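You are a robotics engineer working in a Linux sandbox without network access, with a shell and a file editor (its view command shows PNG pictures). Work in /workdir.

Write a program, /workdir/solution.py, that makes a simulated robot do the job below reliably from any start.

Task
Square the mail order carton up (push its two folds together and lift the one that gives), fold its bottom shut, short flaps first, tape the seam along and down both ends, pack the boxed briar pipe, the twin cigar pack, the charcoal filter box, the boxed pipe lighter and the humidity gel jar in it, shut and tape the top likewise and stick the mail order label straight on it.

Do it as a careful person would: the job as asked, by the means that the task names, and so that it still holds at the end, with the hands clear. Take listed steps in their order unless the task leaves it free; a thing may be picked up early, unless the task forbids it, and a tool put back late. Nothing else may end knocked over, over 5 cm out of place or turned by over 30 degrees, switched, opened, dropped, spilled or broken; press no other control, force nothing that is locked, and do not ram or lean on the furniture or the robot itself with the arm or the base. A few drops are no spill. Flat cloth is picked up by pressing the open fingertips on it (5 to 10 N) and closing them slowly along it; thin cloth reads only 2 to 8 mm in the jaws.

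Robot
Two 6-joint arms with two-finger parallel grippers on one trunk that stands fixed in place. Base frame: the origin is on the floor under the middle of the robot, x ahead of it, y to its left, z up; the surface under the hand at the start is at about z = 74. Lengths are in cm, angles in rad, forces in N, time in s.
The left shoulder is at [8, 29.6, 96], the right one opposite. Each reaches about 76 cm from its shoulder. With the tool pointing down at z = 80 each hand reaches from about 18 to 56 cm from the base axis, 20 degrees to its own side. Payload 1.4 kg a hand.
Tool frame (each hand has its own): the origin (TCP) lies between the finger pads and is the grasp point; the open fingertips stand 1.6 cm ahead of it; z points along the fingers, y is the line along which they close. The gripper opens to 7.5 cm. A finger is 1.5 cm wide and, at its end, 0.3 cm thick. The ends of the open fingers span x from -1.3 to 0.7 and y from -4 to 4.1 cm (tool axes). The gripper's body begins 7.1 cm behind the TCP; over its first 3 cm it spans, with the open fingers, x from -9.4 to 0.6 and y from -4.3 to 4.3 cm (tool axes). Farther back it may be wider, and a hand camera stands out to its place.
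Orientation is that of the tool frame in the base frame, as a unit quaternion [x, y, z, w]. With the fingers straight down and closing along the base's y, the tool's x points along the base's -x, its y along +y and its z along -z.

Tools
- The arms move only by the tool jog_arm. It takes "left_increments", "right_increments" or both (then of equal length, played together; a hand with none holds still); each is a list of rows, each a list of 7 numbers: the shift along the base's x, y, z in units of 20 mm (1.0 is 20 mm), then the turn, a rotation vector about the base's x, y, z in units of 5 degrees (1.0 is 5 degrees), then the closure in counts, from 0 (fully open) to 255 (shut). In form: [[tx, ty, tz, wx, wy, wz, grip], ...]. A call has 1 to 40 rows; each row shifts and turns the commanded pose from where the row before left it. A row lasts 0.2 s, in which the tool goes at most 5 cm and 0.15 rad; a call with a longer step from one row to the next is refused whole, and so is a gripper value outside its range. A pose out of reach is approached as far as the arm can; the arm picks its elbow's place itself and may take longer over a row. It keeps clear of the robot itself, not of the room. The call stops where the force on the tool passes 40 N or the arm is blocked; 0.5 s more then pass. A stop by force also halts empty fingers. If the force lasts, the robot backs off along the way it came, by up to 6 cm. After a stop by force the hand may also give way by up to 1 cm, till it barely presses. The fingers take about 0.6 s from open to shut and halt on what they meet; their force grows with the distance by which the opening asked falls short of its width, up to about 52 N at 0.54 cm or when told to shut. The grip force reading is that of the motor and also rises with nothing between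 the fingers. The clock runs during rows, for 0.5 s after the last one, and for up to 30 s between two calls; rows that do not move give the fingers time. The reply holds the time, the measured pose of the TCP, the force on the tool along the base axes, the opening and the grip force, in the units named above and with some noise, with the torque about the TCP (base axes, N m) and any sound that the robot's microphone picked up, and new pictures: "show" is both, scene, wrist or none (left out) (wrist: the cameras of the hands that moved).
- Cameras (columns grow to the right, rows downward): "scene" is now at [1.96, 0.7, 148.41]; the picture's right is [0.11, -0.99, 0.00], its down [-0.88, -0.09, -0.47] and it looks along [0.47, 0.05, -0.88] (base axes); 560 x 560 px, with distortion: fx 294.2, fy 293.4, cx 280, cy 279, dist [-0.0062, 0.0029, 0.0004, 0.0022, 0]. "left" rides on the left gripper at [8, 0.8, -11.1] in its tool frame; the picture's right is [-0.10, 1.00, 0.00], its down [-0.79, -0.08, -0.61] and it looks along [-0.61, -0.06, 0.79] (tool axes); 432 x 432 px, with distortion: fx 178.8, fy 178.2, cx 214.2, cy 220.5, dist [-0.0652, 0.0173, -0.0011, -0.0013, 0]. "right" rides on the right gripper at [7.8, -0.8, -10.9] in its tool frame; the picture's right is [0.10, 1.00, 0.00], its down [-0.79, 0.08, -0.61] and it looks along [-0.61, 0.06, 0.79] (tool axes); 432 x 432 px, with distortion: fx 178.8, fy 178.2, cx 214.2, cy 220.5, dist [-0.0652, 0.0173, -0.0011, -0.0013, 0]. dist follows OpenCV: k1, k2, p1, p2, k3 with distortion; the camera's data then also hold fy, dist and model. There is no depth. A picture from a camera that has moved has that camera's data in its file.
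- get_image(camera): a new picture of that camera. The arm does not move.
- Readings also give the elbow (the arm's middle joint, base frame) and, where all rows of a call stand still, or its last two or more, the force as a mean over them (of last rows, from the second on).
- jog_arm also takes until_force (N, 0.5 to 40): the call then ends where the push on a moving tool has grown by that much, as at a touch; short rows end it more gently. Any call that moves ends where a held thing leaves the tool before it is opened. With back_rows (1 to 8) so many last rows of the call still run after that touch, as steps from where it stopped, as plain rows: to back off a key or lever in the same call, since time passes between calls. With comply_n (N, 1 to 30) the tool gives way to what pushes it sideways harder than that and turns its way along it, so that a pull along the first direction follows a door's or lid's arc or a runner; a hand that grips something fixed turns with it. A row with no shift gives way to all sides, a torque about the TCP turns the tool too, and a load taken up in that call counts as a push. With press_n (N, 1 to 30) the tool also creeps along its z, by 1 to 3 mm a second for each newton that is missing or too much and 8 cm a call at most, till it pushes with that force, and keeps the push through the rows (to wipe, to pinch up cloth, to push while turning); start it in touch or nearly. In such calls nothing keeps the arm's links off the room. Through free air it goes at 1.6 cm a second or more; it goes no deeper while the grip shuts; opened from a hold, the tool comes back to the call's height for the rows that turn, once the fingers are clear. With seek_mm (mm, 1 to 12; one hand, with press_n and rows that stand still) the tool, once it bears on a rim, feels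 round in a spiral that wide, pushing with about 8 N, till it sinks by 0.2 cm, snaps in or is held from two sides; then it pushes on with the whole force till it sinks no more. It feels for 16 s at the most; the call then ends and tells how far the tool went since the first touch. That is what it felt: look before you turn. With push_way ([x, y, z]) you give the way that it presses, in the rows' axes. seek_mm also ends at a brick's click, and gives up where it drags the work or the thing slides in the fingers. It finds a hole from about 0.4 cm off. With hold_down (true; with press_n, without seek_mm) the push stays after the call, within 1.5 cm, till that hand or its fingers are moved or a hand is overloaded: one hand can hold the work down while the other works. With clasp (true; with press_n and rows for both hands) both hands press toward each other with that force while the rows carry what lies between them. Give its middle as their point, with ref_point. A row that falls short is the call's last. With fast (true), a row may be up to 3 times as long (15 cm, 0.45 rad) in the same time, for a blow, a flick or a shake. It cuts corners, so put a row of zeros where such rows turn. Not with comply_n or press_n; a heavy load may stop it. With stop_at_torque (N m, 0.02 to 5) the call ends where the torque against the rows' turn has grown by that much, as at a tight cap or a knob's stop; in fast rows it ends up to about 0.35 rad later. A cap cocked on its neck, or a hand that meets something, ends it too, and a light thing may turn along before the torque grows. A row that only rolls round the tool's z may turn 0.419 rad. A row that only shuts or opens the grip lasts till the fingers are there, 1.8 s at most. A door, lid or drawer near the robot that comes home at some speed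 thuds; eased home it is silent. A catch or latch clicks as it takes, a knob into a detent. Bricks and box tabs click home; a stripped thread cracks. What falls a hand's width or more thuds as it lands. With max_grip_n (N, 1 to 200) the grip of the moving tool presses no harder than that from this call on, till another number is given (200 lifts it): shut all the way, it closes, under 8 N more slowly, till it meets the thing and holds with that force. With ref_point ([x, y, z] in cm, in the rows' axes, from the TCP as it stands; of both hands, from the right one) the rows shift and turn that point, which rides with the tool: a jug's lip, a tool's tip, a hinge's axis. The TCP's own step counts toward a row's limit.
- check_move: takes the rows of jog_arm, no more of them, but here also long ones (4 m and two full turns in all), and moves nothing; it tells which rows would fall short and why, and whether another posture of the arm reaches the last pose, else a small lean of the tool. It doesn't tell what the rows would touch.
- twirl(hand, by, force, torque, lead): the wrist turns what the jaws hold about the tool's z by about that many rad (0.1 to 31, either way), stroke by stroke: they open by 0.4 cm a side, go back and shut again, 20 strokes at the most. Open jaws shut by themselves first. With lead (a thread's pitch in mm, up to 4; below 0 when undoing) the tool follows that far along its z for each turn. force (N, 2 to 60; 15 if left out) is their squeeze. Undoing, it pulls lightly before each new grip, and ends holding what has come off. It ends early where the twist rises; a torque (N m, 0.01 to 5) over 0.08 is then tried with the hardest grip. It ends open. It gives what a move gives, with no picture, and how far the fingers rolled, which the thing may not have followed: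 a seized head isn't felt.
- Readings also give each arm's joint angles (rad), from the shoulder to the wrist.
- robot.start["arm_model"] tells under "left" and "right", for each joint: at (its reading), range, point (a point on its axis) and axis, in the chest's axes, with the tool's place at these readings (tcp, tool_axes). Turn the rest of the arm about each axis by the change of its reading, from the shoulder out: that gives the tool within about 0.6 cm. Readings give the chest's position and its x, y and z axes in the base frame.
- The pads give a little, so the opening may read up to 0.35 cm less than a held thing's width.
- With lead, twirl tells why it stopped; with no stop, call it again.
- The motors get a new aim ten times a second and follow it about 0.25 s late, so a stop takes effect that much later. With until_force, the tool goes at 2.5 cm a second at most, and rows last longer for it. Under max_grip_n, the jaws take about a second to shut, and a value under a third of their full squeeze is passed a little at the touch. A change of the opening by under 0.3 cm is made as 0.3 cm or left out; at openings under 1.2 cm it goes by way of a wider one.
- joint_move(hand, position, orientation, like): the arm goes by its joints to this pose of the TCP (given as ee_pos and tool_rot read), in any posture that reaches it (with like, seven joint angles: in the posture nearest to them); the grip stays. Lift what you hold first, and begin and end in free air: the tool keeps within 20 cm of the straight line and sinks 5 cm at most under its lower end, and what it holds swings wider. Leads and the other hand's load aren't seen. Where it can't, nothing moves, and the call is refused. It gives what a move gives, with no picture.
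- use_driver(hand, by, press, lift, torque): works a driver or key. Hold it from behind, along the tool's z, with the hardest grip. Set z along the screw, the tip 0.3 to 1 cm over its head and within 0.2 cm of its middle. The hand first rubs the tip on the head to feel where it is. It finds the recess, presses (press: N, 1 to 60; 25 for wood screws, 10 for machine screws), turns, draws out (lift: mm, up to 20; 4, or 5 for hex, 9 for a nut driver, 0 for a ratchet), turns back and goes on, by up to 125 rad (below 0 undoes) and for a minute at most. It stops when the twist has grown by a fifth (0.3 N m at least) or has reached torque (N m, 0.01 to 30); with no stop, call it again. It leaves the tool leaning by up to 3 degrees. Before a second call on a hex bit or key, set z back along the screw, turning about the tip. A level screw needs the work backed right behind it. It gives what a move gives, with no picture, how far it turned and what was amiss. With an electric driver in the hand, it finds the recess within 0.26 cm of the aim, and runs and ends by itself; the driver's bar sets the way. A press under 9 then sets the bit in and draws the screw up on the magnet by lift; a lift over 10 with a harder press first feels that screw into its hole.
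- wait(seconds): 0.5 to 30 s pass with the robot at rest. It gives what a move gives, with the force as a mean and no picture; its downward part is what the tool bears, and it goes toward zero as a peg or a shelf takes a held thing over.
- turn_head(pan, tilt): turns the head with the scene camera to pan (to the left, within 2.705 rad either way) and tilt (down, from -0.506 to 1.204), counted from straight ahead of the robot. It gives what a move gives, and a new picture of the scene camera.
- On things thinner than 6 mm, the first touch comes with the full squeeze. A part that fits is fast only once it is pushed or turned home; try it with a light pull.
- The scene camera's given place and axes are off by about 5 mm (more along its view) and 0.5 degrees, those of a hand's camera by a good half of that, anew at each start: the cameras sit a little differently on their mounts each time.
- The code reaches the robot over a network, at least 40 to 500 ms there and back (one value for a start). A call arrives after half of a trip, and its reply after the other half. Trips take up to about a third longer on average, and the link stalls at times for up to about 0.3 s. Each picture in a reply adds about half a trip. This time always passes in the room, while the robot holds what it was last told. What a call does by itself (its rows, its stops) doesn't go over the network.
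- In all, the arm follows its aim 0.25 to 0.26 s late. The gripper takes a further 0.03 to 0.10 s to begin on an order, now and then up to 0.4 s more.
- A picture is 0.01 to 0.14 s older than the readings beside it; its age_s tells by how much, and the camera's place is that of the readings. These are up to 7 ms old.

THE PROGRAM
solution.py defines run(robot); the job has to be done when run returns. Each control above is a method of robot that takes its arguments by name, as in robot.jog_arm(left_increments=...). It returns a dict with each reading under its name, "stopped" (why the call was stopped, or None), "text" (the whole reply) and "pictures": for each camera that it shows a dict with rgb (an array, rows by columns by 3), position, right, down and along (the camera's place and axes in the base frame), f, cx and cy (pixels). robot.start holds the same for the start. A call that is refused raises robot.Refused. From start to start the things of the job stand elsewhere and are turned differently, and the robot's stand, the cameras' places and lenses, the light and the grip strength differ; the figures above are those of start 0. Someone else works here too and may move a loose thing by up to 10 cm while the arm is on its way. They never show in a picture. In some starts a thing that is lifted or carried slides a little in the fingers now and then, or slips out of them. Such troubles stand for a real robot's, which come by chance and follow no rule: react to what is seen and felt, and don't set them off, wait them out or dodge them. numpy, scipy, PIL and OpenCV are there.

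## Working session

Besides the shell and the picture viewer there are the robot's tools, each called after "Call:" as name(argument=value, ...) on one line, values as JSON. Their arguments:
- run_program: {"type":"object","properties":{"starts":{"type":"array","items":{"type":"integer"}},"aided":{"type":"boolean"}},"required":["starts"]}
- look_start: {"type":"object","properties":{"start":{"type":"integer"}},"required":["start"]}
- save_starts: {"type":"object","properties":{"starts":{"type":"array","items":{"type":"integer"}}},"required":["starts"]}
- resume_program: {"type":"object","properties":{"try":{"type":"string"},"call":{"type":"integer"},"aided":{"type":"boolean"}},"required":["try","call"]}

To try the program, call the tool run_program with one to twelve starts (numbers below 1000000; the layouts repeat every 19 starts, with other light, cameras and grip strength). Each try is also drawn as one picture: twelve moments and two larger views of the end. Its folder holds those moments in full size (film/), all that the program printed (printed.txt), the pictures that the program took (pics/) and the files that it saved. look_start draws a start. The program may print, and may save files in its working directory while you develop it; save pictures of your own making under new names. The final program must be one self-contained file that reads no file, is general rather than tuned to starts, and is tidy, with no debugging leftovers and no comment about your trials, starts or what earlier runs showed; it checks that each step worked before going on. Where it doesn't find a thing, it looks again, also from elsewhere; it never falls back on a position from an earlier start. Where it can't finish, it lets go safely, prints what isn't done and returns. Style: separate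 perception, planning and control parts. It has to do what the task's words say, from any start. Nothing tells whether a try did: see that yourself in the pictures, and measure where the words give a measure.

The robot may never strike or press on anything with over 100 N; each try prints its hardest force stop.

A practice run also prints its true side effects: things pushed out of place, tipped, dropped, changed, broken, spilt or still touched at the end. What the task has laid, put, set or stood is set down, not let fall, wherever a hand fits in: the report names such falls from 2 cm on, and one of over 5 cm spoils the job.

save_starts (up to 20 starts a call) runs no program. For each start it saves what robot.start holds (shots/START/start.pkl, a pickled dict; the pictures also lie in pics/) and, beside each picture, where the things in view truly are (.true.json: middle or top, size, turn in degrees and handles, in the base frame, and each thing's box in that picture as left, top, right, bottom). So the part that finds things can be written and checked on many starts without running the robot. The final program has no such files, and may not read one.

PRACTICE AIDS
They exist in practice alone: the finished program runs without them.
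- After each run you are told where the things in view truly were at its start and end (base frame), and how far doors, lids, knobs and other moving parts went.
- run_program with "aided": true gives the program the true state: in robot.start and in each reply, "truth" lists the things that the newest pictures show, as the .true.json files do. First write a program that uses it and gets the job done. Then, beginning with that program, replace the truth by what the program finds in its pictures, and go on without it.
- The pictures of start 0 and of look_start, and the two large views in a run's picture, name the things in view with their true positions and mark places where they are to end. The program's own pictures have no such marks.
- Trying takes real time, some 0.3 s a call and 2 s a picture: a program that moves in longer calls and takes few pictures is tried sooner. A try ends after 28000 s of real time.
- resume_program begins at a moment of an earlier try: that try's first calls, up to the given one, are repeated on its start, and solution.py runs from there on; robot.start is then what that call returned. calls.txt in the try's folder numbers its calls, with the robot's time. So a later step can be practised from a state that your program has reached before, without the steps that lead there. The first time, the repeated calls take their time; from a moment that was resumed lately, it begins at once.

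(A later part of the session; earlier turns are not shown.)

```bash
cd /workdir; sed -n 235,350p src/45_gestures.py; sed -n 1,40p src/50_layout.py
```

```text
    def build(aside):
        def aim(left, height, pitch, inward=0.0, down=0.0):
            gun = rot_z(np.interp(left, (9, 13), (0, -4))) @ rot_x(pitch) @ np.c_[-Y, Z, -X]
            return Aim(np.array([aside, left, height]), gun @ grip.axes, SHUT, inward * Y - down * Z, (ROLLER - grip.tcp) @ grip.axes)

        wall, top, low = LENGTH / 2 + BOARD + 1.15, 1.4, -6.3
        snug = wall - 0.7
        return {"enter": [aim(-wall - 2.5, -1, 90), aim(-wall - 1.8, low, 90)],
                "first wall": [aim(-wall, low, 90), aim(-wall, low, 90, 7), aim(-wall, -3, 90, 7, -1), aim(-wall, -1, 90, 6, -1)],
                "first edge": [aim(-wall, -0.6, 90, 1, -1), aim(-wall - 0.2, top + 1.2, 90)],
                "landing": [aim(-11.6, top + 1.2, 90), aim(-11.4, top, 90, 0.5, 8)],
                "first half": [aim(-3, top, 80, 1, 9)],
                "second half": [aim(2, top, 70, 1, 9), aim(9.5, top, 44, 1, 9)],
                "second edge": [aim(9.5, top, 44, 1, 9), aim(11.7, top, 40, 0.7, 9), aim(11.9, top, 38, 0, 1),
                                aim(wall + 0.8, top, 38), aim(wall + 0.8, -2.2, 38), aim(snug, -2.2, 38)],
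                "second wall": [aim(snug, -2.2, 38, -6), aim(snug, -3, 38, -7, 1), aim(snug, low, 44, -7, 1)],
                "cut": [aim(snug, low, 50, -6), aim(wall, low, 60, -5)],
                "leave": [aim(wall, low, 55), aim(wall + 3, low + 2, 52)]}

    handle, _, head = SHAPES[GUN].bounds
    points = (np.vstack([filled([handle, head], 6.0), cylinder(3.6, 0.9, 5.4, (0, 5.8))[::2]]) - grip.tcp) @ grip.axes
    return Gesture(RIGHT, build, np.c_[points, np.zeros(len(points))], aside=(0.35, 0.7, 0.0))


@functools.lru_cache(maxsize=None)
def tongs(hand):
    """A fingertip on each end wall lifts the carton off its middle, so that it swings onto its side."""
    side = SIDE[hand]

    def build(lean, flip, twist, tilt):
        def aim(ahead, height, push=0.0, gap=0.0):
            point = np.array([ahead, side * (LENGTH / 2 + BOARD + 0.25 + gap), height])
            axes = rot_x(-side * tilt) @ rot_y(-lean) @ DOWN @ rot_z(flip + twist)
            return Aim(point, axes, SHUT, push * (0.06 * Z - side * Y))

        return {"enter": [aim(-5.5, 21, gap=3), aim(-5.5, 14, gap=2)],
                "lift": [aim(-5.5, 14), aim(-5.5, 14, 10), aim(-5.5, 21.5, 10)],
                "lower": [aim(-6.5, 21.5, 10), aim(-6.5, 18, 10), aim(-3, 17, 10), aim(0.4, 14.6, 10)],
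                "leave": [aim(0.4, 14.4), aim(0.4, 14.6, gap=2), aim(0.4, 20, gap=4)]}

    return Gesture(hand, build, lean=(0, 15, 30, -15, 45, 60), flip=(0, 180), twist=(0, 18, -18), tilt=(27, 20))


@functools.lru_cache(maxsize=None)
def grasp(hand, name, level=True):
    """Takes a good across its width. Unless `level`, the jaws may lean, which reaches farther."""
    length, width, height = SHAPES[name].size

    def build(tilt, shift, roll, yaw):
        low = max(0.5 + 0.9 * abs(sind(tilt)) + 3.5 * abs(sind(roll)), height - 2.8)
        aim = Aim(np.array([0, 0, low]), rot_z(yaw) @ rot_x(roll) @ rot_y(tilt) @ DOWN, min(width + 2 + abs(roll) / 15, WIDE)).about(0.6 * Z)
        aim = aim.but(point=np.array([shift, 0, aim.point[2]]))
        depth = WALL + FLAP + 2 - SLOTS[name][3]
        return {"enter": [aim.moved(5.5 * Z), aim], "carry": [aim.but(opening=SHUT).moved(depth * Z)],
                "set": [aim.but(opening=width + 0.9).moved(up * Z) for up in np.linspace(depth, 0, 5)]}

    gesture = Gesture(hand, build, tilt=(0, 10, -10, 20, -20, 30, -30, 42, -42),
                      shift=[shift for shift in (0, 2, -2, 4, -4) if abs(shift) < length / 2 - 1.4],
                      roll=(0,) if level or name == JAR else (0, 10, -10, 18, -18),
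                      yaw=range(0, 360, 30 if name == JAR else 180))
    return gesture.only(costs=np.array([abs(s["tilt"]) / 200 + abs(s["shift"]) / 25 + abs(s["roll"]) / 40 for s in gesture.styles]))


@functools.lru_cache(maxsize=None)
def look_down():
    """Holds the left hand's camera over a place at the height of the carton's rim."""
    def build(tilt, yaw):
        return {"enter": [Aim(np.array([0, 0, 22.0]), rot_z(yaw) @ rot_y(-tilt) @ DOWN, WIDE, ref=np.array([8, 0.8, -11.1]))
                          .moved(-tilt / 8 * Z)]}

    return Gesture(LEFT, build, tilt=(10, 20, 0), yaw=(-45, -90, 0, -135))


def rake(hand, depth, height):
    """Shut fingers reach over a good that lies too far off, and draw it nearer."""
    def build(tilt, flip):
        axes = rot_y(-tilt) @ DOWN @ rot_z(flip)
        start = Aim(np.array([depth + 1.2 + 1.3 * np.tan(np.radians(tilt + 15)), 0, height - 1.1]), axes)
        return {"enter": [start.moved(4 * Z - 3 * X), start.moved(2 * Z), start], "draw": [start.moved(-8 * X)],
                "leave": [start.moved(5 * Z - 7 * X)]}

    return Gesture(hand, build, tilt=(25, 35, 45, 52), flip=(90, -90))


@functools.lru_cache(maxsize=None)
def carry_label():
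    """Peels the label off by its free end and lays it down; told in the frame of the label's middle.

    Its glue holds on to the lower finger, so the upper finger pins it down while the jaws open.
    """
    def build(skew, steep, flip):
        def aim(ahead, height, dip, opening=SHUT):
            return Aim(np.array([ahead - 3.6, 0, height]), rot_y(dip) @ rot_z(skew) @ frame(X, -cosd(flip) * Y), opening)

        def pin(ahead, opening, push=8.0, height=0.3):
            return aim(ahead, height, 93, opening).but(ref=TIP - cosd(flip) * opening / 2 * Y, force=-push * Z)

        mouth = aim(0, 0.2, steep, 7.4 * sind(steep))
        return {"enter": [mouth.moved(rot_y(steep) @ (-4.6, 0, 0)), mouth],
                "close": [mouth.but(opening=opening) for opening in np.arange(0, mouth.opening, 0.4)[::-1]],
                "peel": [aim(ahead, height, steep + 5) for ahead, height in ((0.7, 2.3), (1.8, 4.3), (3, 6.3), (4, 8.3), (5, 11.3))],
                "lay": [aim(0, 8, 25), aim(0.4, 4, 33), aim(0, 1.6, 33)],
                "pin": [aim(0.3, 1.2, 65), pin(0.6, SHUT, 0, 1.0), pin(1.8, 1.4, 0, 1.0), pin(1.8, 1.4, 2), pin(1.8, 1.4)],
                "free": [pin(3, 4), pin(4, WIDE)],
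                "touch": [pin(4, WIDE, 0, 4), pin(4, WIDE, 0, -0.3), pin(4, WIDE)],
                "rub": [pin(8.8, WIDE), pin(-1.8, WIDE), pin(-1.8, WIDE, 0)], "leave": [pin(-1.8, WIDE, 0, 4)]}

    gesture = Gesture(RIGHT, build, skew=(25, 12, 0, 38, -15), steep=(30, 38, 45), flip=(0, 180))
    return gesture.only(costs=gesture.costs + [(style["steep"] - 30) / 50 for style in gesture.styles])


def lay_label(costs=None):
    return carry_label().only("lay", "pin", "rub", costs=costs)


# ======================================================================================
# Planning: the layout of the work
# ======================================================================================

BOTTOM, TOP = "bottom", "top"
CLOSED, AJAR = (90, 90, 90, 90), (37, 86, 44, 86)
OPENED_SHEAR = 48
# The carton slides into its taping place as its long flaps are pressed shut.
PRESSING_OFFSET = {BOTTOM: (2.2, -2.0, 6), TOP: (0.5, -0.8, 2)}
# The empty carton, which stands on its flaps, gives way sideways as the tape gun nears the seam's end.
SEAM_DRIFT = {BOTTOM: -0.7, TOP: -0.2}
DEEPEST_FOLD, SPRING_BACK = {BOTTOM: 140, TOP: 110}, 0.53
ORIGIN = Place(0, 0, 0, 0)
BLOCK = corners((-WIDTH / 2, WIDTH / 2), (-LENGTH / 2, LENGTH / 2), (0, WALL + FLAP))
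LYING_BLOCK = corners((-WALL / 2 - FLAP, WALL / 2), (-LENGTH / 2, LENGTH / 2), (0, WIDTH))


def standing(place, end):
    """The square carton that stands with the given end up and open."""
    return Carton(place, lower=CLOSED if end == TOP else (0, 0, 0, 0))


@functools.lru_cache(maxsize=None)
def slot_grasp(name):
    """The left hand's grasps, each at the cost of fitting the hand into the carton at the good's slot."""
    gesture, carton = grasp(LEFT, name), standing(ORIGIN, TOP)
    balls, rooms = hand_balls(SIDE[LEFT], SHAPES[name].size[1] + 1), []
    for style in range(len(gesture.ways)):
        aims = gesture.way(style, ORIGIN.sub(*SLOTS[name]))["set"]
        rooms.append((gaps(np.array([aim.tcp + balls[:, :3] @ aim.axes.T for aim in aims]), carton.solids) - balls[:, 3]).min())
    return gesture.only(costs=gesture.costs + shortfall(np.array(rooms) + 0.3, 1.0))


def packing_grasp(name, arm, carton):
    """The grasps with which a good can be set into its slot, and for each how the good is turned there."""
    gesture, slot = grasp(LEFT, name), carton.place.sub(*SLOTS[name])
    turns = np.unique([style["yaw"] for style in gesture.styles])
    costs = np.array([gesture.only("set").rate(arm, slot.sub(yaw=yaw), TRUNK, carton.solids) for yaw in turns])
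    return gesture.only("enter", costs=costs.min(0) * (1 + 4 * (costs.min(0) > costs.min() + 1))), turns[costs.argmin(0)]
```

```bash
cd /workdir; cat src/80_job.py
```

```text
# ======================================================================================
# The job
# ======================================================================================

class Job(Worker):
    def __init__(self, robot):
        super().__init__(robot)
        self.layout = self.gun_rest = self.label_style = None
        self.used, self.roll_levels = set(), []

    def steps(self):
        """The job's parts, each with the steps that it takes."""
        step = functools.partial
        folds = self.fold_left_flap, self.fold_right_flap, self.fold_near_flap, self.fold_far_flap
        return {"look round": [self.get_ready], "make room": [self.lay_out, *[self.make_room] * 2],
                "square the carton up": [self.bring_to_opening, self.square_up],
                "fold the bottom shut": [step(fold, BOTTOM) for fold in (self.stand_up, *folds)],
                "tape the bottom": [step(self.tape, BOTTOM)],
                "turn the carton over": [self.lay_down, step(self.stand_up, TOP)],
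                **{f"pack the {name}": [step(self.pack, name)] for name in SLOTS},
                "fold the top shut": [step(fold, TOP) for fold in folds], "tape the top": [step(self.tape, TOP)],
                "stick the label on": [self.peel_label, self.stick_label, self.check_label],
                "put the tape gun back": [self.return_gun]}

    def attempt(self, step):
        """Tries a step up to five times; after trouble it lets go and looks what is where."""
        self.doubts.clear()
        for tries_left in reversed(range(5)):
            self.chosen.clear()
            try:
                return step()
            except Trouble as trouble:
                print(f"Trouble: {trouble}.")
                self.doubts.update(self.chosen.values())
                self.let_go()
                if not tries_left:
                    raise
                self.take_stock()

    def take_stock(self):
        carton = self.world.carton
        if carton:
            if min(carton.upper[1::2]) > 40 and carton.upper[0] < 60:
                self.guesses.append(carton.but(upper=(AJAR[0], *carton.upper[1:])))
            self.find_carton()
        for name in [name for name in SHAPES if name not in {LEAFLET, *self.world.places, *self.used}]:
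            if name in GOODS and self.world.carton and self.lies_inside(name):
                self.used.add(name)
            else:
                self.find(name)

    def lies_inside(self, name):
        return any(shows_inside(view, name, self.world.carton) for view in self.look_from_above(self.rim()))

    def note(self, **changes):
        self.world.carton = self.world.carton.but(**changes)

    def lay_out(self):
        self.layout, self.gun_rest = Layout(self.world, self.arms), self.world.places[GUN]

    def make_room(self):
        for name in sorted(GOODS, key=lambda name: norm(self.world.places[name].at() - self.arms[LEFT].shoulder)):
            if not (self.layout.is_aside(name) and self.layout.is_handy(name)):
                self.stage(name)

    def stage(self, name):
        """Brings a good into the left hand's reach, and then to a better spot."""
        for _ in range(4):
            if self.layout.is_in_reach(name):
                break
            plan = self.layout.plan_handover(name)
            if plan:
                self.shift(name, *plan)
                self.park(*SIDE)
                break
            self.draw_nearer(name)
        plan = self.layout.plan_staging(name)
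        if plan:
            self.shift(name, *plan)
            self.park(*SIDE)
            self.find(name)

    def draw_nearer(self, name):
        gesture, toward = self.layout.plan_rake(name)
        way, = self.approach(name, lambda: replace(self.world.places[name], yaw=toward.yaw), gesture)
        self.body.move(**{gesture.hand: way["enter"]}, speed=6)
        self.body.settle(gesture.hand)
        self.body.move(**{gesture.hand: way["draw"] + way["leave"]}, speed=5)
        self.park(*SIDE)
        self.find(name)

    def bring_to_opening(self):
        place = self.layout.opening
        if not self.world.places[FLAT].is_near(place, 2.5, 6):
            self.drag_to(FLAT, lambda: self.world.places[FLAT], place)
            self.world.places[FLAT] = place
            self.park(*SIDE)
            self.find(FLAT)
            expect(self.world.places[FLAT].is_near(place, 2.5, 6), "the flat carton is not in its place")

    def finger_span(self):
        return norm(self.body.left.pose().point - self.body.right.pose().point)

    def square_up(self):
        if self.world.carton and self.world.carton.shear < 8:
            self.world.places[FLAT], self.world.carton = self.world.carton.place, None
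        if self.world.carton:
            left, right = self.approach(CARTON, lambda: self.world.carton.place, *(
                push_fold(hand, round(self.world.carton.shear)).only("enter", "land", "open") for hand in SIDE))
            self.body.move(left["enter"] + left["land"], right["enter"] + right["land"], speed=5)
        else:
            self.bring_to_opening()
            left, right = self.crack_folds()
            self.world.carton = Carton(left.place, lying=True, shear=20)
            self.used.add(FLAT)
        self.guesses = [self.world.carton.but(shear=OPENED_SHEAR)]
        self.body.move(left["crack"][-1:] + left["open"], right["crack"][-1:] + right["open"], speed=7, hold=10)
        self.body.move(left["leave"], right["leave"], speed=6)
        self.note(shear=OPENED_SHEAR)
        self.guesses = [self.world.carton.but(shear=20)]
        self.find_carton()
        expect(self.world.carton.shear > 38, "the carton has not opened")

    def crack_folds(self):
        """Pushes the folds together, harder each time, until the right one gives and rises."""
        left, right = self.approach(FLAT, lambda: self.world.places[FLAT], *(
            push_fold(hand).only("enter", "land", "brace", "open") for hand in SIDE))
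        self.body.move(left["enter"], right["enter"], speed=5)
        self.body.settle(*SIDE)
        self.body.move(left["land"], right["land"], speed=5)
        del self.world.places[FLAT]
        for push_left, push_right, hold in zip(left["push"], right["push"], itertools.count(4, 6)):
            self.expect_folds_held()
            self.body.move(left["brace"] + [push_left], right["brace"] + [push_right], hold=hold)
            self.expect_folds_held()
            self.body.move(left["crack"], right["crack"], speed=6, hold=2)
            if self.finger_span() < LENGTH + WIDTH - 1.7:
                return left, right
        self.body.move(left["land"][::-1], right["land"][::-1], speed=5)
        raise Trouble("the folds did not give")

    def expect_folds_held(self):
        expect(self.finger_span() > LENGTH + WIDTH - 3, "the fingers have slid over the folds")

    def stand_up(self, end):
        """Swings the lying carton up by a flap."""
        carton, target, hand = self.world.carton, self.layout.setting[end], self.body.right
        if not carton.lying:
            return
        start, = self.approach(CARTON, lambda: flap_lift(self.world.carton)[1], self.layout.lift_to_setting(carton, end))
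        self.body.move(right=start["enter"], speed=6)
        self.body.move(right=start["hook"], speed=4, hold=3)
        self.body.move(right=start["raise"], speed=6, hold=3)
        expect(0.1 < hand.width < 1, "the flap is not in the fingers")
        parts = np.linspace(0, 1, len(start["swing"]))
        ways = [start.at(start.place.toward(target.sub(flap_lift(carton)[2]), part)) for part in parts]
        middle = carton.under(target).place
        hand.cargo = Cargo.of([], ways[-1]["set"][-1], CARTON_WEIGHT, middle.at(up=carton.height - WALL / 2))
        self.guesses = [carton.but(place=middle, lying=lying) for lying in (False, True)]
        self.body.move(right=[way["swing"][k] for k, way in enumerate(ways)], speed=8)
        hand.cargo = Cargo()
        self.body.move(right=ways[-1]["set"], speed=5)
        for _ in range(3):
            leaning = hand.miss @ target.axes[0]
            if abs(leaning) > 0.35:
                self.body.move(right=hand.aim.moved(2.5 * leaning * target.axes[0]), speed=5)
                middle = middle.sub(2.5 * leaning)
        self.note(place=middle, lying=False)
        self.guesses, self.pinched[RIGHT] = [], hold_far_flap().way(start.style, self.rim())
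        self.release(RIGHT)
        self.find_carton()

    def glide(self, hand, place):
        """Draws the carton to another place by the flap that a hand holds."""
        way = self.pinched[hand]
        rim = replace(place, z=way.place.z)
        aims = way.gliding("rest", rim)
        self.body.move(**{hand: [aim.but(force=2.5 * Z) for aim in aims] + aims[-1:]}, speed=6)
        self.world.carton, self.pinched[hand] = self.world.carton.under(place), way.at(rim)

    def push_against_hold(self, hand, aims, **options):
        """Moves a hand, while the other one, which holds the carton, takes up its push."""
        holder = self.other(hand)
        self.body.move(**{hand: aims, holder.name: [holder.aim.but(force=holder.aim.force * Z - aim.force * (0.8, 0.8, 0))
                                                    for aim in aims]}, **options)

    def push_flap(self, gesture):
        """Goes on as the flap gives, and pushes harder where it rubs."""
        hand, holder = self.body.hands[gesture.hand], self.other(gesture.hand)
        way, = self.approach(CARTON, self.rim, gesture)
        self.body.move(**{hand.name: way["enter"]}, speed=7)
        for aim in way["fold"]:
            for more in (0, 3, 6):
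                self.push_against_hold(hand.name, [aim.but(force=aim.force + more * unit(aim.force))], speed=5)
                lag = (holder.miss * (1, 1, 0) - hand.miss) @ unit(aim.force)
                if lag < 1.2:
                    break
            if lag > 3:
                break
        self.push_against_hold(hand.name, way["leave"] if lag < 3 else way["leave"][-1:])
        expect(lag < 2, "a flap did not fold")

    def move_open_carton(self, place, leeway=5):
        if place and not self.world.carton.place.is_near(place, leeway, 4 * leeway):
            self.pinch(self.layout.hold_for_gliding(place))
            self.guesses = [self.world.carton]
            self.glide(RIGHT, place)
            self.release(RIGHT)
            self.find_carton()

    def fold_left_flap(self, end):
        """The first flap also holds the walls square."""
        place = self.layout.folding[end]
        self.move_open_carton(self.layout.plan_squaring(end), leeway=0)
        self.pinch(self.layout.hold_for_gliding(place, upright=True))
        self.guesses = [self.world.carton]
        self.push_flap(fold_short_flap(LEFT, DEEPEST_FOLD[end], min(self.world.carton.shear, 90)))
        self.note(shear=88, upper=(0, 0, 0, SPRING_BACK * DEEPEST_FOLD[end]))
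        self.glide(RIGHT, place)
        expect(self.see_carton(), "the carton is not square")

    def near_flap_pinch(self):
        return pinch_near_flap(max(round(self.world.carton.upper[0]), 0))

    def hold_near_flap(self):
        return self.pinch(self.near_flap_pinch())

    def fold_right_flap(self, end):
        self.hold_near_flap()
        self.release(RIGHT)
        self.push_flap(fold_short_flap(RIGHT, DEEPEST_FOLD[end]))
        self.note(upper=(0, SPRING_BACK * DEEPEST_FOLD[end]) * 2)

    def fold_near_flap(self, end):
        """The right hand holds the short flaps down until the near flap lies over them."""
        pinch = self.hold_near_flap()
        bridge, = self.approach(CARTON, self.rim, bridge_short_flaps())
        self.body.move(right=bridge["enter"] + bridge["press"], speed=5)
        self.body.move(pinch["half"], speed=5)
        folded = norm(self.body.left.miss) < 2.5
        self.body.move(right=bridge["leave"], speed=8)
        expect(folded, f"the near {end} flap did not fold")
        self.body.move(pinch["fold"], speed=5)
        self.note(upper=(50, 86, 0, 86))

    def fold_far_flap(self, end):
        self.body.move(self.hold_near_flap()["fold"][-1], speed=5)
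        self.push_flap(draw_far_flap())
        self.note(upper=AJAR)
        self.park(RIGHT)
        self.bring_to_taping(end)
        expect(min(self.world.carton.upper) > 25, "the long flaps are not folded")

    def bring_to_taping(self, end):
        carton, place = self.world.carton, self.layout.taping[end].sub(*PRESSING_OFFSET[end])
        astray = carton.upper[0] < 60 and not carton.place.is_near(place, 3.5, 7)
        if LEFT in self.pinched or astray and self.rate(self.near_flap_pinch(), self.rim()).min() < HOPELESS:
            self.body.move(self.hold_near_flap()["rest"], speed=5)
            self.glide(LEFT, place)
            self.release(LEFT)
            self.find_carton()
        elif carton.upper[0] >= 60 and not carton.place.is_near(self.layout.taping[end], 3.5, 7):
            self.slide(self.layout.taping[end])

    def slide(self, place):
        """Takes the shut carton to another place."""
        self.drag_to(CARTON, self.rim, self.world.carton.but(place=place).rim)
        self.guesses = [self.world.carton]
        self.note(place=place)
        self.find_carton()

    def fetch_gun(self):
        self.find(GUN)
        if self.rate(take_gun(True), self.world.places[GUN], GUN).min() > 0.6:
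            plan = self.layout.plan_gun_turn()
            if plan:
                self.shift(GUN, *plan)
        self.take_hold(GUN, take_gun(True))
        self.roll_levels = [self.see_roll()]
        self.lift(RIGHT)

    def see_roll(self):
        return roll_level(self.body.picture(RIGHT), *self.body.right.read_pose, gun_grip())

    def seam(self):
        """The rim's frame, shifted by as much as the gun's head lies beside its usual place in the hand."""
        grip, head = gun_grip(), self.body.right.cargo.boxes[-1].mean(0)
        sag = SAG_LEVER * np.nan_to_num(self.roll_levels[0] - self.roll_levels[-1])
        return self.rim().sub((grip.tcp + grip.axes @ head - ROLLER)[2] - sag)

    def hold_shut(self):
        press, = self.approach(CARTON, self.rim, beside_tape_gun(press_long_flaps(), self.arms, self.rim()))
        self.body.move(press["enter"], speed=6)
        for aim in press["press"]:
            self.body.move(aim, speed=3)
            if self.body.left.miss[2] > 1.2:
                self.body.move([aim.moved(slide * press.place.axes[1]) for slide in (2.5, -2.5, 0)], speed=4)
        expect(abs(self.body.left.miss[2]) < 1.5, "the long flaps are not held shut")
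        self.note(upper=CLOSED)
        return press

    def roll_tape(self, way, *parts):
        """Runs the gun on. Tape has to be heard coming off the roll."""
        rips = self.body.heard.count("rip")
        for part in parts:
            self.body.move(right=way[part], speed=4)
        expect(self.body.heard.count("rip") > rips, "the tape does not stick")

    def start_tape(self):
        """Sticks the tape's end on the right wall and rolls up to the edge. Gives the gun's way."""
        way, = self.approach(CARTON, self.seam, run_tape().only("enter"))
        self.roll_levels.append(self.see_roll())
        way = way.at(self.seam())
        try:
            self.roll_tape(way, "enter", "first wall")
        except Trouble:
            self.body.move(right=way["enter"][0], speed=4)
            raise
        self.body.heard = self.body.heard[self.body.heard.rfind("rip"):]
        return way

    def is_tape_cut(self):
        return "rip" not in self.body.heard.split("snap")[-1]

    def cut_tape(self, way):
        """Tilts the blade into the tape; again and farther in if the carton has given way."""
        for inward in (0, 1, 2):
            self.body.move(right=way.at(way.place.sub(left=-inward))["cut"], speed=4)
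            if self.is_tape_cut():
                break
        self.body.move(right=way["leave"], speed=4)

    def set_down(self, hand, spot=None):
        """Tape that still ties the gun to the carton is first torn over the carton's edge."""
        if not self.is_tape_cut():
            with contextlib.suppress(Trouble):
                way, = self.approach(CARTON, self.rim, run_tape().only("enter"))
                self.body.move(right=way["enter"] + way["enter"][:1], speed=4)
            self.body.heard = ""
        super().set_down(hand, spot)

    def mount_edge(self, way):
        """Sets the roller on the top just past the wall, which it has felt; farther in if it slides off."""
        wall = way.place.sub(left=max(self.body.right.miss @ way.place.axes[1] - 0.4, 0))
        for inward in (0, 1.5, 3):
            self.body.move(right=way.at(wall)["first edge"] + way.at(wall.sub(left=inward))["landing"], speed=4)
            if self.body.right.miss[2] > -1.4:
                break

    def tape(self, end):
        self.bring_to_taping(end)
        self.fetch_gun()
        press = self.hold_shut()
        way = self.start_tape()
        self.mount_edge(way)
        self.roll_tape(way, "first half")
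        self.body.move(press["leave"])
        steady, = self.approach(CARTON, self.rim, beside_tape_gun(steady_carton(), self.arms, self.rim()))
        way = way.at(self.seam().sub(SEAM_DRIFT[end]))
        self.roll_tape(way, "second half")
        self.body.move(steady["press"], speed=5)
        self.body.move(right=way["second edge"], speed=4)
        rips = self.body.heard.count("rip")
        self.body.move(right=way["second wall"], speed=4)
        self.cut_tape(way)
        in_one_piece = self.body.heard.split("snap")[0].count("rip") > rips and self.is_tape_cut()
        self.body.move(steady["leave"])
        self.park(LEFT)
        self.set_down(RIGHT)
        self.find_carton()
        expect(in_one_piece and min(self.world.carton.upper) > 75 and shows_tape(*self.look(), self.rim()),
               f"the {end} is not taped from end to end")

    def lay_down(self):
        """Lets the carton swing onto its side."""
        if self.world.carton.lying:
            return
        place = self.layout.lying
        left, right = self.approach(CARTON, lambda: self.world.carton.place, *(
            tongs(hand).only("enter", costs=tongs(hand).only("lower").rate(self.arms[hand], place)) for hand in SIDE))
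        self.body.move(left["enter"] + left["lift"], right["enter"] + right["lift"], speed=6)
        left, right = left.at(place), right.at(place)
        self.guesses, self.world.carton = [self.world.carton], Carton(place, lying=True, lower=CLOSED)
        self.body.move(left["lower"], right["lower"], speed=6)
        self.body.move(left["leave"], right["leave"], speed=6)
        self.find_carton()
        expect(self.world.carton.lying, "the carton does not lie on its side")

    def pack(self, name):
        if name in self.used:
            return
        if not self.layout.is_in_reach(name):
            self.move_open_carton(self.layout.folding[TOP])
        if not self.layout.is_handy(name):
            self.stage(name)
        self.move_open_carton(self.layout.setting[TOP])
        gesture, turns = packing_grasp(name, self.arms[LEFT], self.world.carton)
        self.take_hold(name, gesture)
        style = self.lift(LEFT)
        way, = self.approach(CARTON, lambda: self.world.carton.place.sub(*SLOTS[name]).sub(yaw=turns[style]),
                             gesture.in_style(style).only("carry"))
        self.put(LEFT, way["set"])
        expect(any(shows_inside(view, name, self.world.carton) for view in self.look(LEFT)), f"the {name} is not seen in the carton")
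        self.used.add(name)
        self.find_carton()

    def label_spot(self):
        return self.rim().sub(*LABEL_SPOT)

    def label_supply(self):
        return self.world.places[FEEDER].sub(up=FEEDER_HEIGHT)

    def peel_label(self):
        if self.label_style is not None and not shows_label(*self.look(), self.label_supply()):
            return
        self.find(FEEDER)
        peeling, supply = carry_label().only("enter", "peel"), self.label_supply()
        for _ in range(4):
            place = self.layout.plan_labelling(peeling.rate(self.arms[RIGHT], supply, self.world.obstacles((FEEDER,))))
            if place is None:
                break
            self.slide(place)
        way, = self.approach(FEEDER, self.label_supply, peeling.only(costs=self.rate(lay_label(), self.label_spot())))
        expect(way.place.is_near(supply, 4, 10), "the label feeder is not where it was seen")
        self.body.move(right=way["enter"], speed=5)
        self.body.settle(RIGHT)
        self.label_style = way.style
        self.body.move(right=way["close"], hold=4)
        self.body.move(right=way["peel"], speed=4)
        expect(not shows_label(self.look(RIGHT)[1], way.place), "the label is still on the feeder")

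    def stick_label(self):
        """Lays the label down, unless it lies on the carton already, and rubs it on."""
        gesture = carry_label().in_style(self.label_style)
        if fit_label(*self.look(), self.label_spot()):
            way, = self.approach(CARTON, self.label_spot, gesture.only("touch"))
            self.body.move(right=way["touch"], speed=3)
        else:
            way, = self.approach(CARTON, self.label_spot, gesture.only("lay"))
            self.body.move(right=way["lay"], speed=4)
            self.body.settle(RIGHT)
            for aim in way["pin"]:
                self.body.move(right=aim, speed=3, hold=1)
            self.body.move(right=way["free"], speed=0.8, hold=1)
        self.body.move(right=way["rub"] + way["leave"], speed=5)
        self.find_carton()

    def check_label(self):
        label = fit_label(*self.look(), self.label_spot())
        expect(label and label.is_near(self.label_spot(), 4, 10), "the label is not straight on the carton")

    def return_gun(self):
        self.find(GUN)
        if not self.world.places[GUN].is_near(self.gun_rest, 3, 20):
            self.shift(GUN, take_gun(False).only(costs=self.rate(take_gun(False), self.gun_rest, GUN)), self.gun_rest)
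        self.park(*SIDE)


def run(robot):
    job = Job(robot)
    parts = job.steps()
    for done, steps in enumerate(parts.values()):
        try:
            for step in steps:
                job.attempt(step)
        except (Trouble, robot.Refused) as trouble:
            print(f"Stopped: {trouble}. Not done: {'; '.join(list(parts)[done:])}.")
            return
    print("The carton is packed, taped and labelled.")
```

```bash
cd /workdir; diff src_101b src; grep -n "SHAPES" -A14 src/25_things.py | sed -n 1,60p; ./lg.sh 275 455 500 102
```

```text
diff src_101b/45_gestures.py src/45_gestures.py
11,12c11,12
< SLOTS = {CIGARS: (3.0, -4.0, 90, 0.7), PIPE: (-2.8, -4.0, 90, 0.7), JAR: (3.0, -8.2, 90, 3.3),
<          FILTERS: (3.0, -1.4, 90, 3.3), LIGHTER: (-2.8, -2.0, 90, 4.5)}
---
> SLOTS = {PIPE: (-2.9, -4.0, 90, 0.7), CIGARS: (3.3, -4.0, 90, 0.7), FILTERS: (3.3, -7.2, 90, 3.3),
>          LIGHTER: (-2.9, -2.0, 90, 4.5), JAR: (3.3, 0.3, 90, 3.3)}
293c293
<                       shift=(0, 2, -2, 4, -4) if length > 10 else (0,),
---
>                       shift=[shift for shift in (0, 2, -2, 4, -4) if abs(shift) < length / 2 - 1.4],
117:SHAPES = {
118-    FLAT: Shape.flat_carton(),
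119-    GUN: Shape.gun(),
120-    FEEDER: Shape.feeder(),
121-    PIPE: Shape.box("green", 14.0, 4.8, 3.8),
122-    JAR: Shape.box("yellow", 4.9, 4.9, 3.9, solids=[cylinder(0, 0, 2.45, (2.9, 3.9))], period=10.0),
123-    FILTERS: Shape.box("blue", 7.0, 4.5, 3.5),
124-    LIGHTER: Shape.box("red", 6.5, 4.2, 2.8),
125-    LEAFLET: Shape.leaflet(),
126-    CIGARS: Shape.box("ivory", 14.0, 4.4, 2.6),
127-}
128-
129-
130-def outline_terms(view, name, place):
131:    terms = [(view, place.put(SHAPES[name].solids), SHAPES[name].colour)]
132-    return terms + [(view, place.put([LABEL + FEEDER_HEIGHT * Z]), "white")] * (name == FEEDER)
133-
134-
135-def find_table(view):
136-    """The table by its white top and its thin wooden rim."""
137-    def boxed(image, grow):
138-        return cv2.boxFilter(image, -1, tuple(int(size) + grow for size in TABLE_SIZE[::-1]), normalize=False,
139-                             borderType=cv2.BORDER_CONSTANT)
140-
141-    xs, ys = np.meshgrid(np.arange(-20, 125.0), np.arange(-125, 125.0), indexing="ij")
142-    guesses = []
143-    for yaw in np.arange(-60, 60, 1.5):
144-        points = np.stack([xs, ys, 0 * xs + TABLE_Z], -1) @ rot_z(yaw).T
145-        pixels = view.project(points)
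--
156:    shape = SHAPES[name]
157-    free = 1 - view.without(known).hidden
158-    evidence = (2 * view.mask(shape.colour) - 1) * free - 0.3 * (1 - free)
159-    spots, = table.put([corners(*(np.arange(-half, half, shape.step) for half in TABLE_SIZE / 2 - 2), (0,))])
160-    if near is not None:
161-        spots = spots[norm(spots - near.at()) < 16] + (near.z - TABLE_Z) * Z
162-
163-    def seen(points, yaw):
164-        places = spots[:, None] + points.reshape(-1, 3) @ rot_z(yaw).T
165-        return view.sample(evidence, view.project(places), -0.3).reshape(len(spots), *points.shape[:-1])
166-
167-    def score(yaw):
168-        return (seen(shape.inside, yaw).mean(1) - seen(shape.outside, yaw).min(2).mean(1)) / 2
169-
170-    spots = spots[seen(shape.inside, table.yaw).max(1) > 0]
--
188:    shape = SHAPES[name]
189-    views = [view.without_clutter(others, guess.put(shape.bounds), shape.colour) for view in views]
190-    widest = min(2 * view.focal[0] / norm(view.position - guess.at()) for view in views)
191-    reaches = [reach for reach in (18, 13, 9) if reach < widest] + [6, 4, 3, 2, 2]
192-    fit = fit_outlines(model, [*guess], (2, 2, 15), reaches)
193-    for rival in [guess.sub(yaw=90)] * (name in (FILTERS, LIGHTER)) + [guess.sub(-5), guess.sub(5)] * (name in (PIPE, CIGARS)):
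194-        other = fit_outlines(model, [*rival], (2, 2, 15), reaches)
195-        fit = other if other.support > fit.support + 0.05 else fit
196-    place = Place(*fit.values, guess.z)
197-    coloured = name in (FLAT, *GOODS) and any(view.share(shape.colour, *place.put([shape.inside])) > 0.85 for view in views)
198-    return place if fit.support > (0.2 if coloured else 0.45) and fit.spread[:2].max() < 0.6 else None
199-
200-
## 275
456 set_down341/put176 R(1.0,-0.6,0.8) 
457 set_down341/put177 R(0.8,-0.6,0.5) 
458 set_down341/put178 R(0.9,-0.4,0.5) 
459 set_down341/put181 R(0.6,-0.5,0.1) 
460 set_down341/put182 R(-0.6,0.3,-0.6)w6.47 
461 set_down341/put183 R(-0.3,-0.1,-0.2) 
463 SEE 1 (47.6,-11.8,50.8) s91 [90 90 89 90] e(-0.1,-0.1,-0.1)0.2
464 ===== 13 stick the label on
465 plan peel_label424 r 1.4 38 30 0
468 CONFIRM label feeder 1 (48.8,-35.1,-7.7) lab(-0.1,0.0,0.3)
469 peel_label426 R(0.0,-0.1,0.0) 
470 peel_label427 
471 peel_label429 R(0.2,-0.0,0.5)w0.04 
472 peel_label430 R(-0.0,0.0,-0.1) 
475 plan stick_labe440 r 0.0 38 30 0
477 SEE 1 (49.6,-10.3,42.3) s92 [90 90 89 90] e(2.4,1.9,-0.0)4.4
477 plan stick_labe440 r 0.0 38 30 0
479 SEE 1 (50.9,-9.0,42.9) s92 [90 90 89 90] e(3.6,3.2,-0.0)6.1
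480 stick_labe441 R(0.1,0.1,0.2) 
481 stick_labe442 
482 stick_labe444 R(0.4,-0.1,0.6) 
483 stick_labe444 R(0.7,-0.1,0.9) 
484 stick_labe444 R(0.1,0.4,0.6)w1.44 
485 stick_labe444 R(-0.1,0.7,1.0) 
486 stick_labe444 R(-0.4,0.2,-0.2) 
487 stick_labe445 R(-1.3,1.5,-0.1)w7.49 
488 stick_labe446 R(0.2,-0.3,-0.3) 
490 SEE 1 (47.2,-10.9,53.8) s91 [90 90 89 90] e(-0.1,-0.0,-0.1)0.2
491 ===== 14 put the tape gun back
492 END ok
493 go100 L(0.0,-0.2,-0.2)w7.49 
494 PEER left
495 go100 L(0.0,-0.1,0.0) 
```

```bash
cd /workdir; cat src/70_skills.py; cat t.py
```

```text
# ======================================================================================
# Skills: looking, travelling and carrying
# ======================================================================================

CARTON = "carton"
HOME = {LEFT: np.array([-0.3, -0.61, 1.93, 0.89, 1.38, -0.14]), RIGHT: np.array([-0.96, -0.61, 1.93, 0.89, 1.38, -0.14])}
GAZES = [(-0.15, 1.0, {}), (-0.8, 1.1, {RIGHT: (1.5, 0.8, -0.8)}), (0.3, 0.95, {LEFT: (-0.66, 0, 0)})]
CALIBRATION_POSTURES = np.array([[-0.08, 0.28, 1.31, 1.38, 1.25, 1.16], [0.21, -0.26, 2.37, 0.56, 1.78, 0.77],
                                 [0.62, -0.07, 1.6, 1.4, 1.98, 0.37], [0.62, -0.26, 2.16, 1.09, 1.83, -1.2]])
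GOODS_GRIP, GOODS_WEIGHT, CARTON_WEIGHT, HANDLE_WIDTH = 14, 0.6, 1.1, 2.2


def holds(hand, name):
    """Whether the opening fits the thing. A box may have tumbled onto its side."""
    return np.abs(hand.width - (HANDLE_WIDTH if name == GUN else SHAPES[name].size[1:])).min() < 0.9


class Worker:
    def __init__(self, robot):
        self.body, self.world = Body(robot), World()
        self.carried, self.pinched, self.guesses = {}, {}, []
        self.chosen, self.doubts = {}, collections.Counter()

    @property
    def arms(self):
        return {name: hand.arm for name, hand in self.body.hands.items()}

    def other(self, hand):
        return self.body.right if hand == LEFT else self.body.left

    def sight(self, hand):
        return Sight(hand, self.body.picture(hand), self.body.hands[hand].readings)

    def look(self, *hands):
        """Views of the scene camera and of the given hands' cameras."""
        errors = self.world.errors
        return [corrected(self.body.picture("scene"), errors["scene"])] + [self.sight(hand).corrected(errors[hand]) for hand in hands]

    def look_from_above(self, place):
        self.travel(LEFT, look_down().way(self.choose(look_down(), place), place)["enter"][0])
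        views = self.look(LEFT)
        self.park(LEFT)
        return views

    def find(self, *names):
        """Searches with the hands parked; for what is missing, again with head and arms turned, and behind the carton."""
        missing = self.world.survey(*self.look(), names)
        if not missing:
            return
        parked = [hand for hand in SIDE if self.is_parked(hand)]
        for pan, tilt, turns in GAZES[1:] + GAZES[:1]:
            self.body.turn_head(pan, tilt)
            if parked:
                self.body.swing({hand: [HOME[hand] + np.r_[turns.get(hand, ZERO), ZERO]] for hand in parked})
            missing = missing and self.world.survey(*self.look(), missing)
        for left in (10, -6):
            if missing and self.world.carton and LEFT in parked:
                behind = replace(self.rim(), yaw=0).sub(15, left)
                missing = self.world.survey(self.look_from_above(behind)[1], missing)
        expect(not set(missing) - {LEAFLET}, "not found: " + ", ".join(missing))

    def get_ready(self):
        self.body.swing({hand: [HOME[hand]] for hand in SIDE})
        self.body.turn_head(*GAZES[0][:2])
        self.find(*SHAPES)
        scene, before, sights = self.body.picture("scene"), dict(self.world.places), []
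        for posture in CALIBRATION_POSTURES:
            self.body.swing({hand: [posture] for hand in SIDE})
            sights += [self.sight(hand) for hand in SIDE]
        self.body.swing({hand: [HOME[hand]] for hand in SIDE})
        self.find(*SHAPES)
        marks = {name: before[name] for name in (FLAT, PIPE, FILTERS, LIGHTER, JAR)
                 if norm(before[name].at() - self.world.places[name].at()) < 0.6}
        errors = calibrate(scene, sights, marks) if FLAT in marks else None
        expect(errors, "the cameras could not be calibrated")
        self.world.errors, self.world.table = errors, None
        for name, hand in self.body.hands.items():
            hand.recalibrate(calibrated_arm(name, errors[name]))
        self.find(*SHAPES)

    def see_carton(self):
        """Looks with the scene camera and, failing that, with the hands' cameras too."""
        held = [box for hand in self.body.hands.values() for box in hand.held_boxes()]
        guesses, self.guesses = self.guesses, []
        return any(self.world.follow_carton([view.without(held, 4) for view in self.look(*hands)], guesses)
                   for hands in ((), SIDE))

    def find_carton(self):
        """Parks the hands and looks. Flaps that were shut may have sprung open."""
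        self.park(*SIDE)
        self.guesses += [self.world.carton.but(upper=AJAR)] * int(self.world.carton.upper[0] > 60)
        expect(self.see_carton(), "the carton is not as it was left")

    def go(self, name, goal, opening=None):
        hand = self.body.hands[name]
        route = plan_route(hand.arm, hand.wanted, goal, max(hand.width, opening or 0), hand.cargo.balls,
                           self.world.obstacles(carton=True), self.other(name).balls())
        if route is None:
            raise Trouble(f"the {name} arm finds no free way")
        self.body.swing({name: route}, opening, 0.6 if hand.cargo.weight else 1.0)

    def travel(self, hand, aim):
        self.go(hand, self.arms[hand].reach(aim), aim.opening)

    def is_parked(self, hand):
        return np.allclose(self.body.hands[hand].wanted, HOME[hand], atol=0.15)

    def park(self, *hands):
        for hand in hands:
            if not self.is_parked(hand):
                self.go(hand, HOME[hand])
            self.body.regain(hand)

    def rate(self, gesture, place, thing=CARTON):
        handled = self.world.boards if thing == CARTON else self.world.places[thing].put(SHAPES[thing].bounds) * (thing == FEEDER)
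        return gesture.rate(self.arms[gesture.hand], place, self.world.obstacles((thing,), thing != CARTON),
                            handled, self.other(gesture.hand).balls())

    def choose(self, gesture, place, thing=CARTON):
        """The best style. One that has just led into trouble counts as worse."""
        costs = self.rate(gesture, place, thing)
        if costs.min() > HOPELESS:
            raise Trouble(f"the {gesture.hand} hand cannot get at the {thing}")
        choices = [(gesture.hand, gesture.name, thing, style) for style in range(len(costs))]
        style = (costs + [0.3 * self.doubts[choice] for choice in choices]).argmin()
        self.chosen[gesture.hand] = choices[style]
        return style

    def approach(self, thing, where, *gestures):
        """Takes the hands to the start of the gestures, looks again, and follows a thing that has been moved.

        where() gives the gestures' frame. Gives the gestures' ways.
        """
        hands = [gesture.hand for gesture in gestures]
        for _ in range(3):
            place, styles = where(), []
            for gesture in gestures:
                styles.append(self.choose(gesture, place, thing))
                self.travel(gesture.hand, gesture.way(styles[-1], place)[gesture.rated[0]][0])
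            if thing == CARTON:
                self.see_carton()
            elif not self.world.confirm(self.look(*hands), thing):
                self.park(*hands)
                self.find(thing)
                continue
            if where().is_near(place, 2.5, 10):
                return [gesture.way(style, where()) for gesture, style in zip(gestures, styles)]
        raise Trouble(f"the {thing} is not where it was seen")

    def take_hold(self, name, gesture):
        """Grips a good or the gun."""
        hand = self.body.hands[gesture.hand]
        way, = self.approach(name, lambda: self.world.places[name], gesture)
        self.body.move(**{hand.name: way["enter"]}, speed=7)
        self.body.settle(hand.name)
        expect(hand.miss[2] < 1.7, f"the fingers have landed on the {name}")
        self.body.grip(hand.name, force=HARDEST_GRIP if name == GUN else GOODS_GRIP)
        place = self.world.places.pop(name)
        expect(holds(hand, name), f"the {name} is not in the fingers")
        weight, centre = (GUN_WEIGHT, GUN_CENTRE) if name == GUN else (GOODS_WEIGHT, ZERO)
        hand.cargo = Cargo.of(place.put(SHAPES[name].bounds), hand.pose(), weight, place.at(*centre))
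        self.carried[hand.name] = name, way

    def lift(self, hand):
        """Lifts what a hand has gripped, and gives the style in which it is held."""
        name, way = self.carried[hand]
        self.body.move(**{hand: way["enter"][0].but(opening=SHUT)}, speed=7)
        expect(holds(self.body.hands[hand], name), f"the {name} has left the fingers")
        return way.style

    def put(self, hand, aims):
        """Lowers what a hand carries through the aims until it bears on its rest, and lets go."""
        (name, _), hand, rest = self.carried[hand], self.body.hands[hand], aims[-1]
        expect(holds(hand, name), f"the {name} has left the fingers")
        down = [aim.but(opening=SHUT) for aim in (*aims[:-1], rest.moved(Z))]
        self.body.move(**{hand.name: down}, speed=7)
        self.body.settle(hand.name)
        self.body.move(**{hand.name: rest.but(opening=SHUT, force=-2 * Z)}, speed=3)
        hand.cargo = Cargo()
        del self.carried[hand.name]
        self.body.move(**{hand.name: rest.but(opening=SHUT, force=-Z)}, hold=2)
        self.body.grip(hand.name, rest.opening)
        self.body.move(**{hand.name: aims[::-1]}, speed=7)

    def set_down(self, hand, spot=None):
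        """Sets what a hand carries on a spot, or back where it was."""
        name, way = self.carried[hand]
        way = way.at(spot or way.place)
        self.travel(hand, way["enter"][0].but(opening=SHUT))
        self.put(hand, way["enter"])
        self.world.places[name] = way.place

    def shift(self, name, gesture, spot):
        self.take_hold(name, gesture)
        self.lift(gesture.hand)
        self.set_down(gesture.hand, spot)

    def drag_to(self, thing, where, place):
        """The hands go on by as much as friction has held them back."""
        ways = self.approach(thing, where, *side_by_side(*(drag(hand, thing == FLAT) for hand in SIDE), self.arms, (where(), place)))
        self.body.move(*(way["enter"] + way.gliding("press", place) for way in ways), speed=5)
        self.body.move(*([hand.aim.moved(-hand.miss * (1, 1, 0)), hand.aim] + way.at(place)["enter"][::-1]
                         for hand, way in zip(self.body.hands.values(), ways)), speed=5)

    def rim(self):
        return self.world.carton.rim

    def pinch(self, gesture):
        """Takes hold of a flap of the standing carton, unless the hand has it already. Gives the gesture's way."""
        if gesture.hand not in self.pinched:
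            way, = self.approach(CARTON, self.rim, gesture)
            self.body.move(**{gesture.hand: way["enter"]}, speed=6)
            expect(0.1 < self.body.grip(gesture.hand) < 1, "the flap is not in the fingers")
            self.pinched[gesture.hand] = way
        return self.pinched[gesture.hand]

    def release(self, hand):
        if hand in self.pinched:
            leave = self.pinched.pop(hand)["leave"]
            self.body.grip(hand, leave[0].opening)
            self.body.move(**{hand: leave}, speed=7)

    def let_go(self):
        """Eases all pushes, backs the hands off, puts back what they carry and parks them."""
        hands = self.body.hands
        self.carried = {name: load for name, load in self.carried.items() if holds(hands[name], load[0])}
        empty = [name for name in hands if name not in self.carried and not self.is_parked(name)]
        for name in empty:
            hands[name].cargo = Cargo()
        moves = [self.body.relax]
        for move, names in ((self.back_off, set(empty) - set(self.pinched)), (self.release, SIDE), (self.park, empty),
                            (self.set_down, self.carried), (self.park, SIDE)):
            moves += [functools.partial(move, name) for name in sorted(names)]
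        for move in moves:
            with contextlib.suppress(Trouble):
                move()

    def back_off(self, name):
        def room(aim):
            centres, radii = hand.arm.balls(hand.arm.reach(aim), hand.width)
            return min((gaps(centres, self.world.obstacles()) - radii).min(), 1.0)

        hand = self.body.hands[name]
        if hand.width > 0.1:
            self.body.grip(name, min(hand.width + 2.5, WIDE))
        ways_out = [hand.aim.backed(back).moved(up * Z) for back, up in ((5, 0), (3, 4), (0, 5))]
        self.body.move(**{name: max(ways_out, key=room)}, speed=5)

from rp import *
for r,c in (('102_264',387),('102_276',511)):
    job,views,a,T=replay(r,c)
    n,d,hands=pickle.load(open(glob.glob(rdir(r)+'/ck10_*')[0],'rb')); L=job.layout=d['layout']; L.world=job.world
    g=grasp(LEFT,JAR); carton=job.world.carton; slot=carton.place.sub(*SLOTS[JAR]); arm=job.arms[LEFT]
    costs=g.only("set").rate(arm, slot, TRUNK, carton.solids).reshape(9,12)
    np.set_printoptions(linewidth=200,precision=1,suppress=True); print(np.c_[[0, 10, -10, 20, -20, 30, -30, 42, -42],costs.clip(0,99)])
    print(job.world.places[JAR],L.is_handy(JAR),L.is_in_reach(JAR),L.plan_staging(JAR),L.setting[TOP],carton.place)
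    G,t=packing_grasp(JAR,arm,carton); c=job.rate(G,job.world.places[JAR],JAR); print(np.sort(c)[:5],G.costs[c.argmin()],t[c.argmin()],G.costs.min())
```

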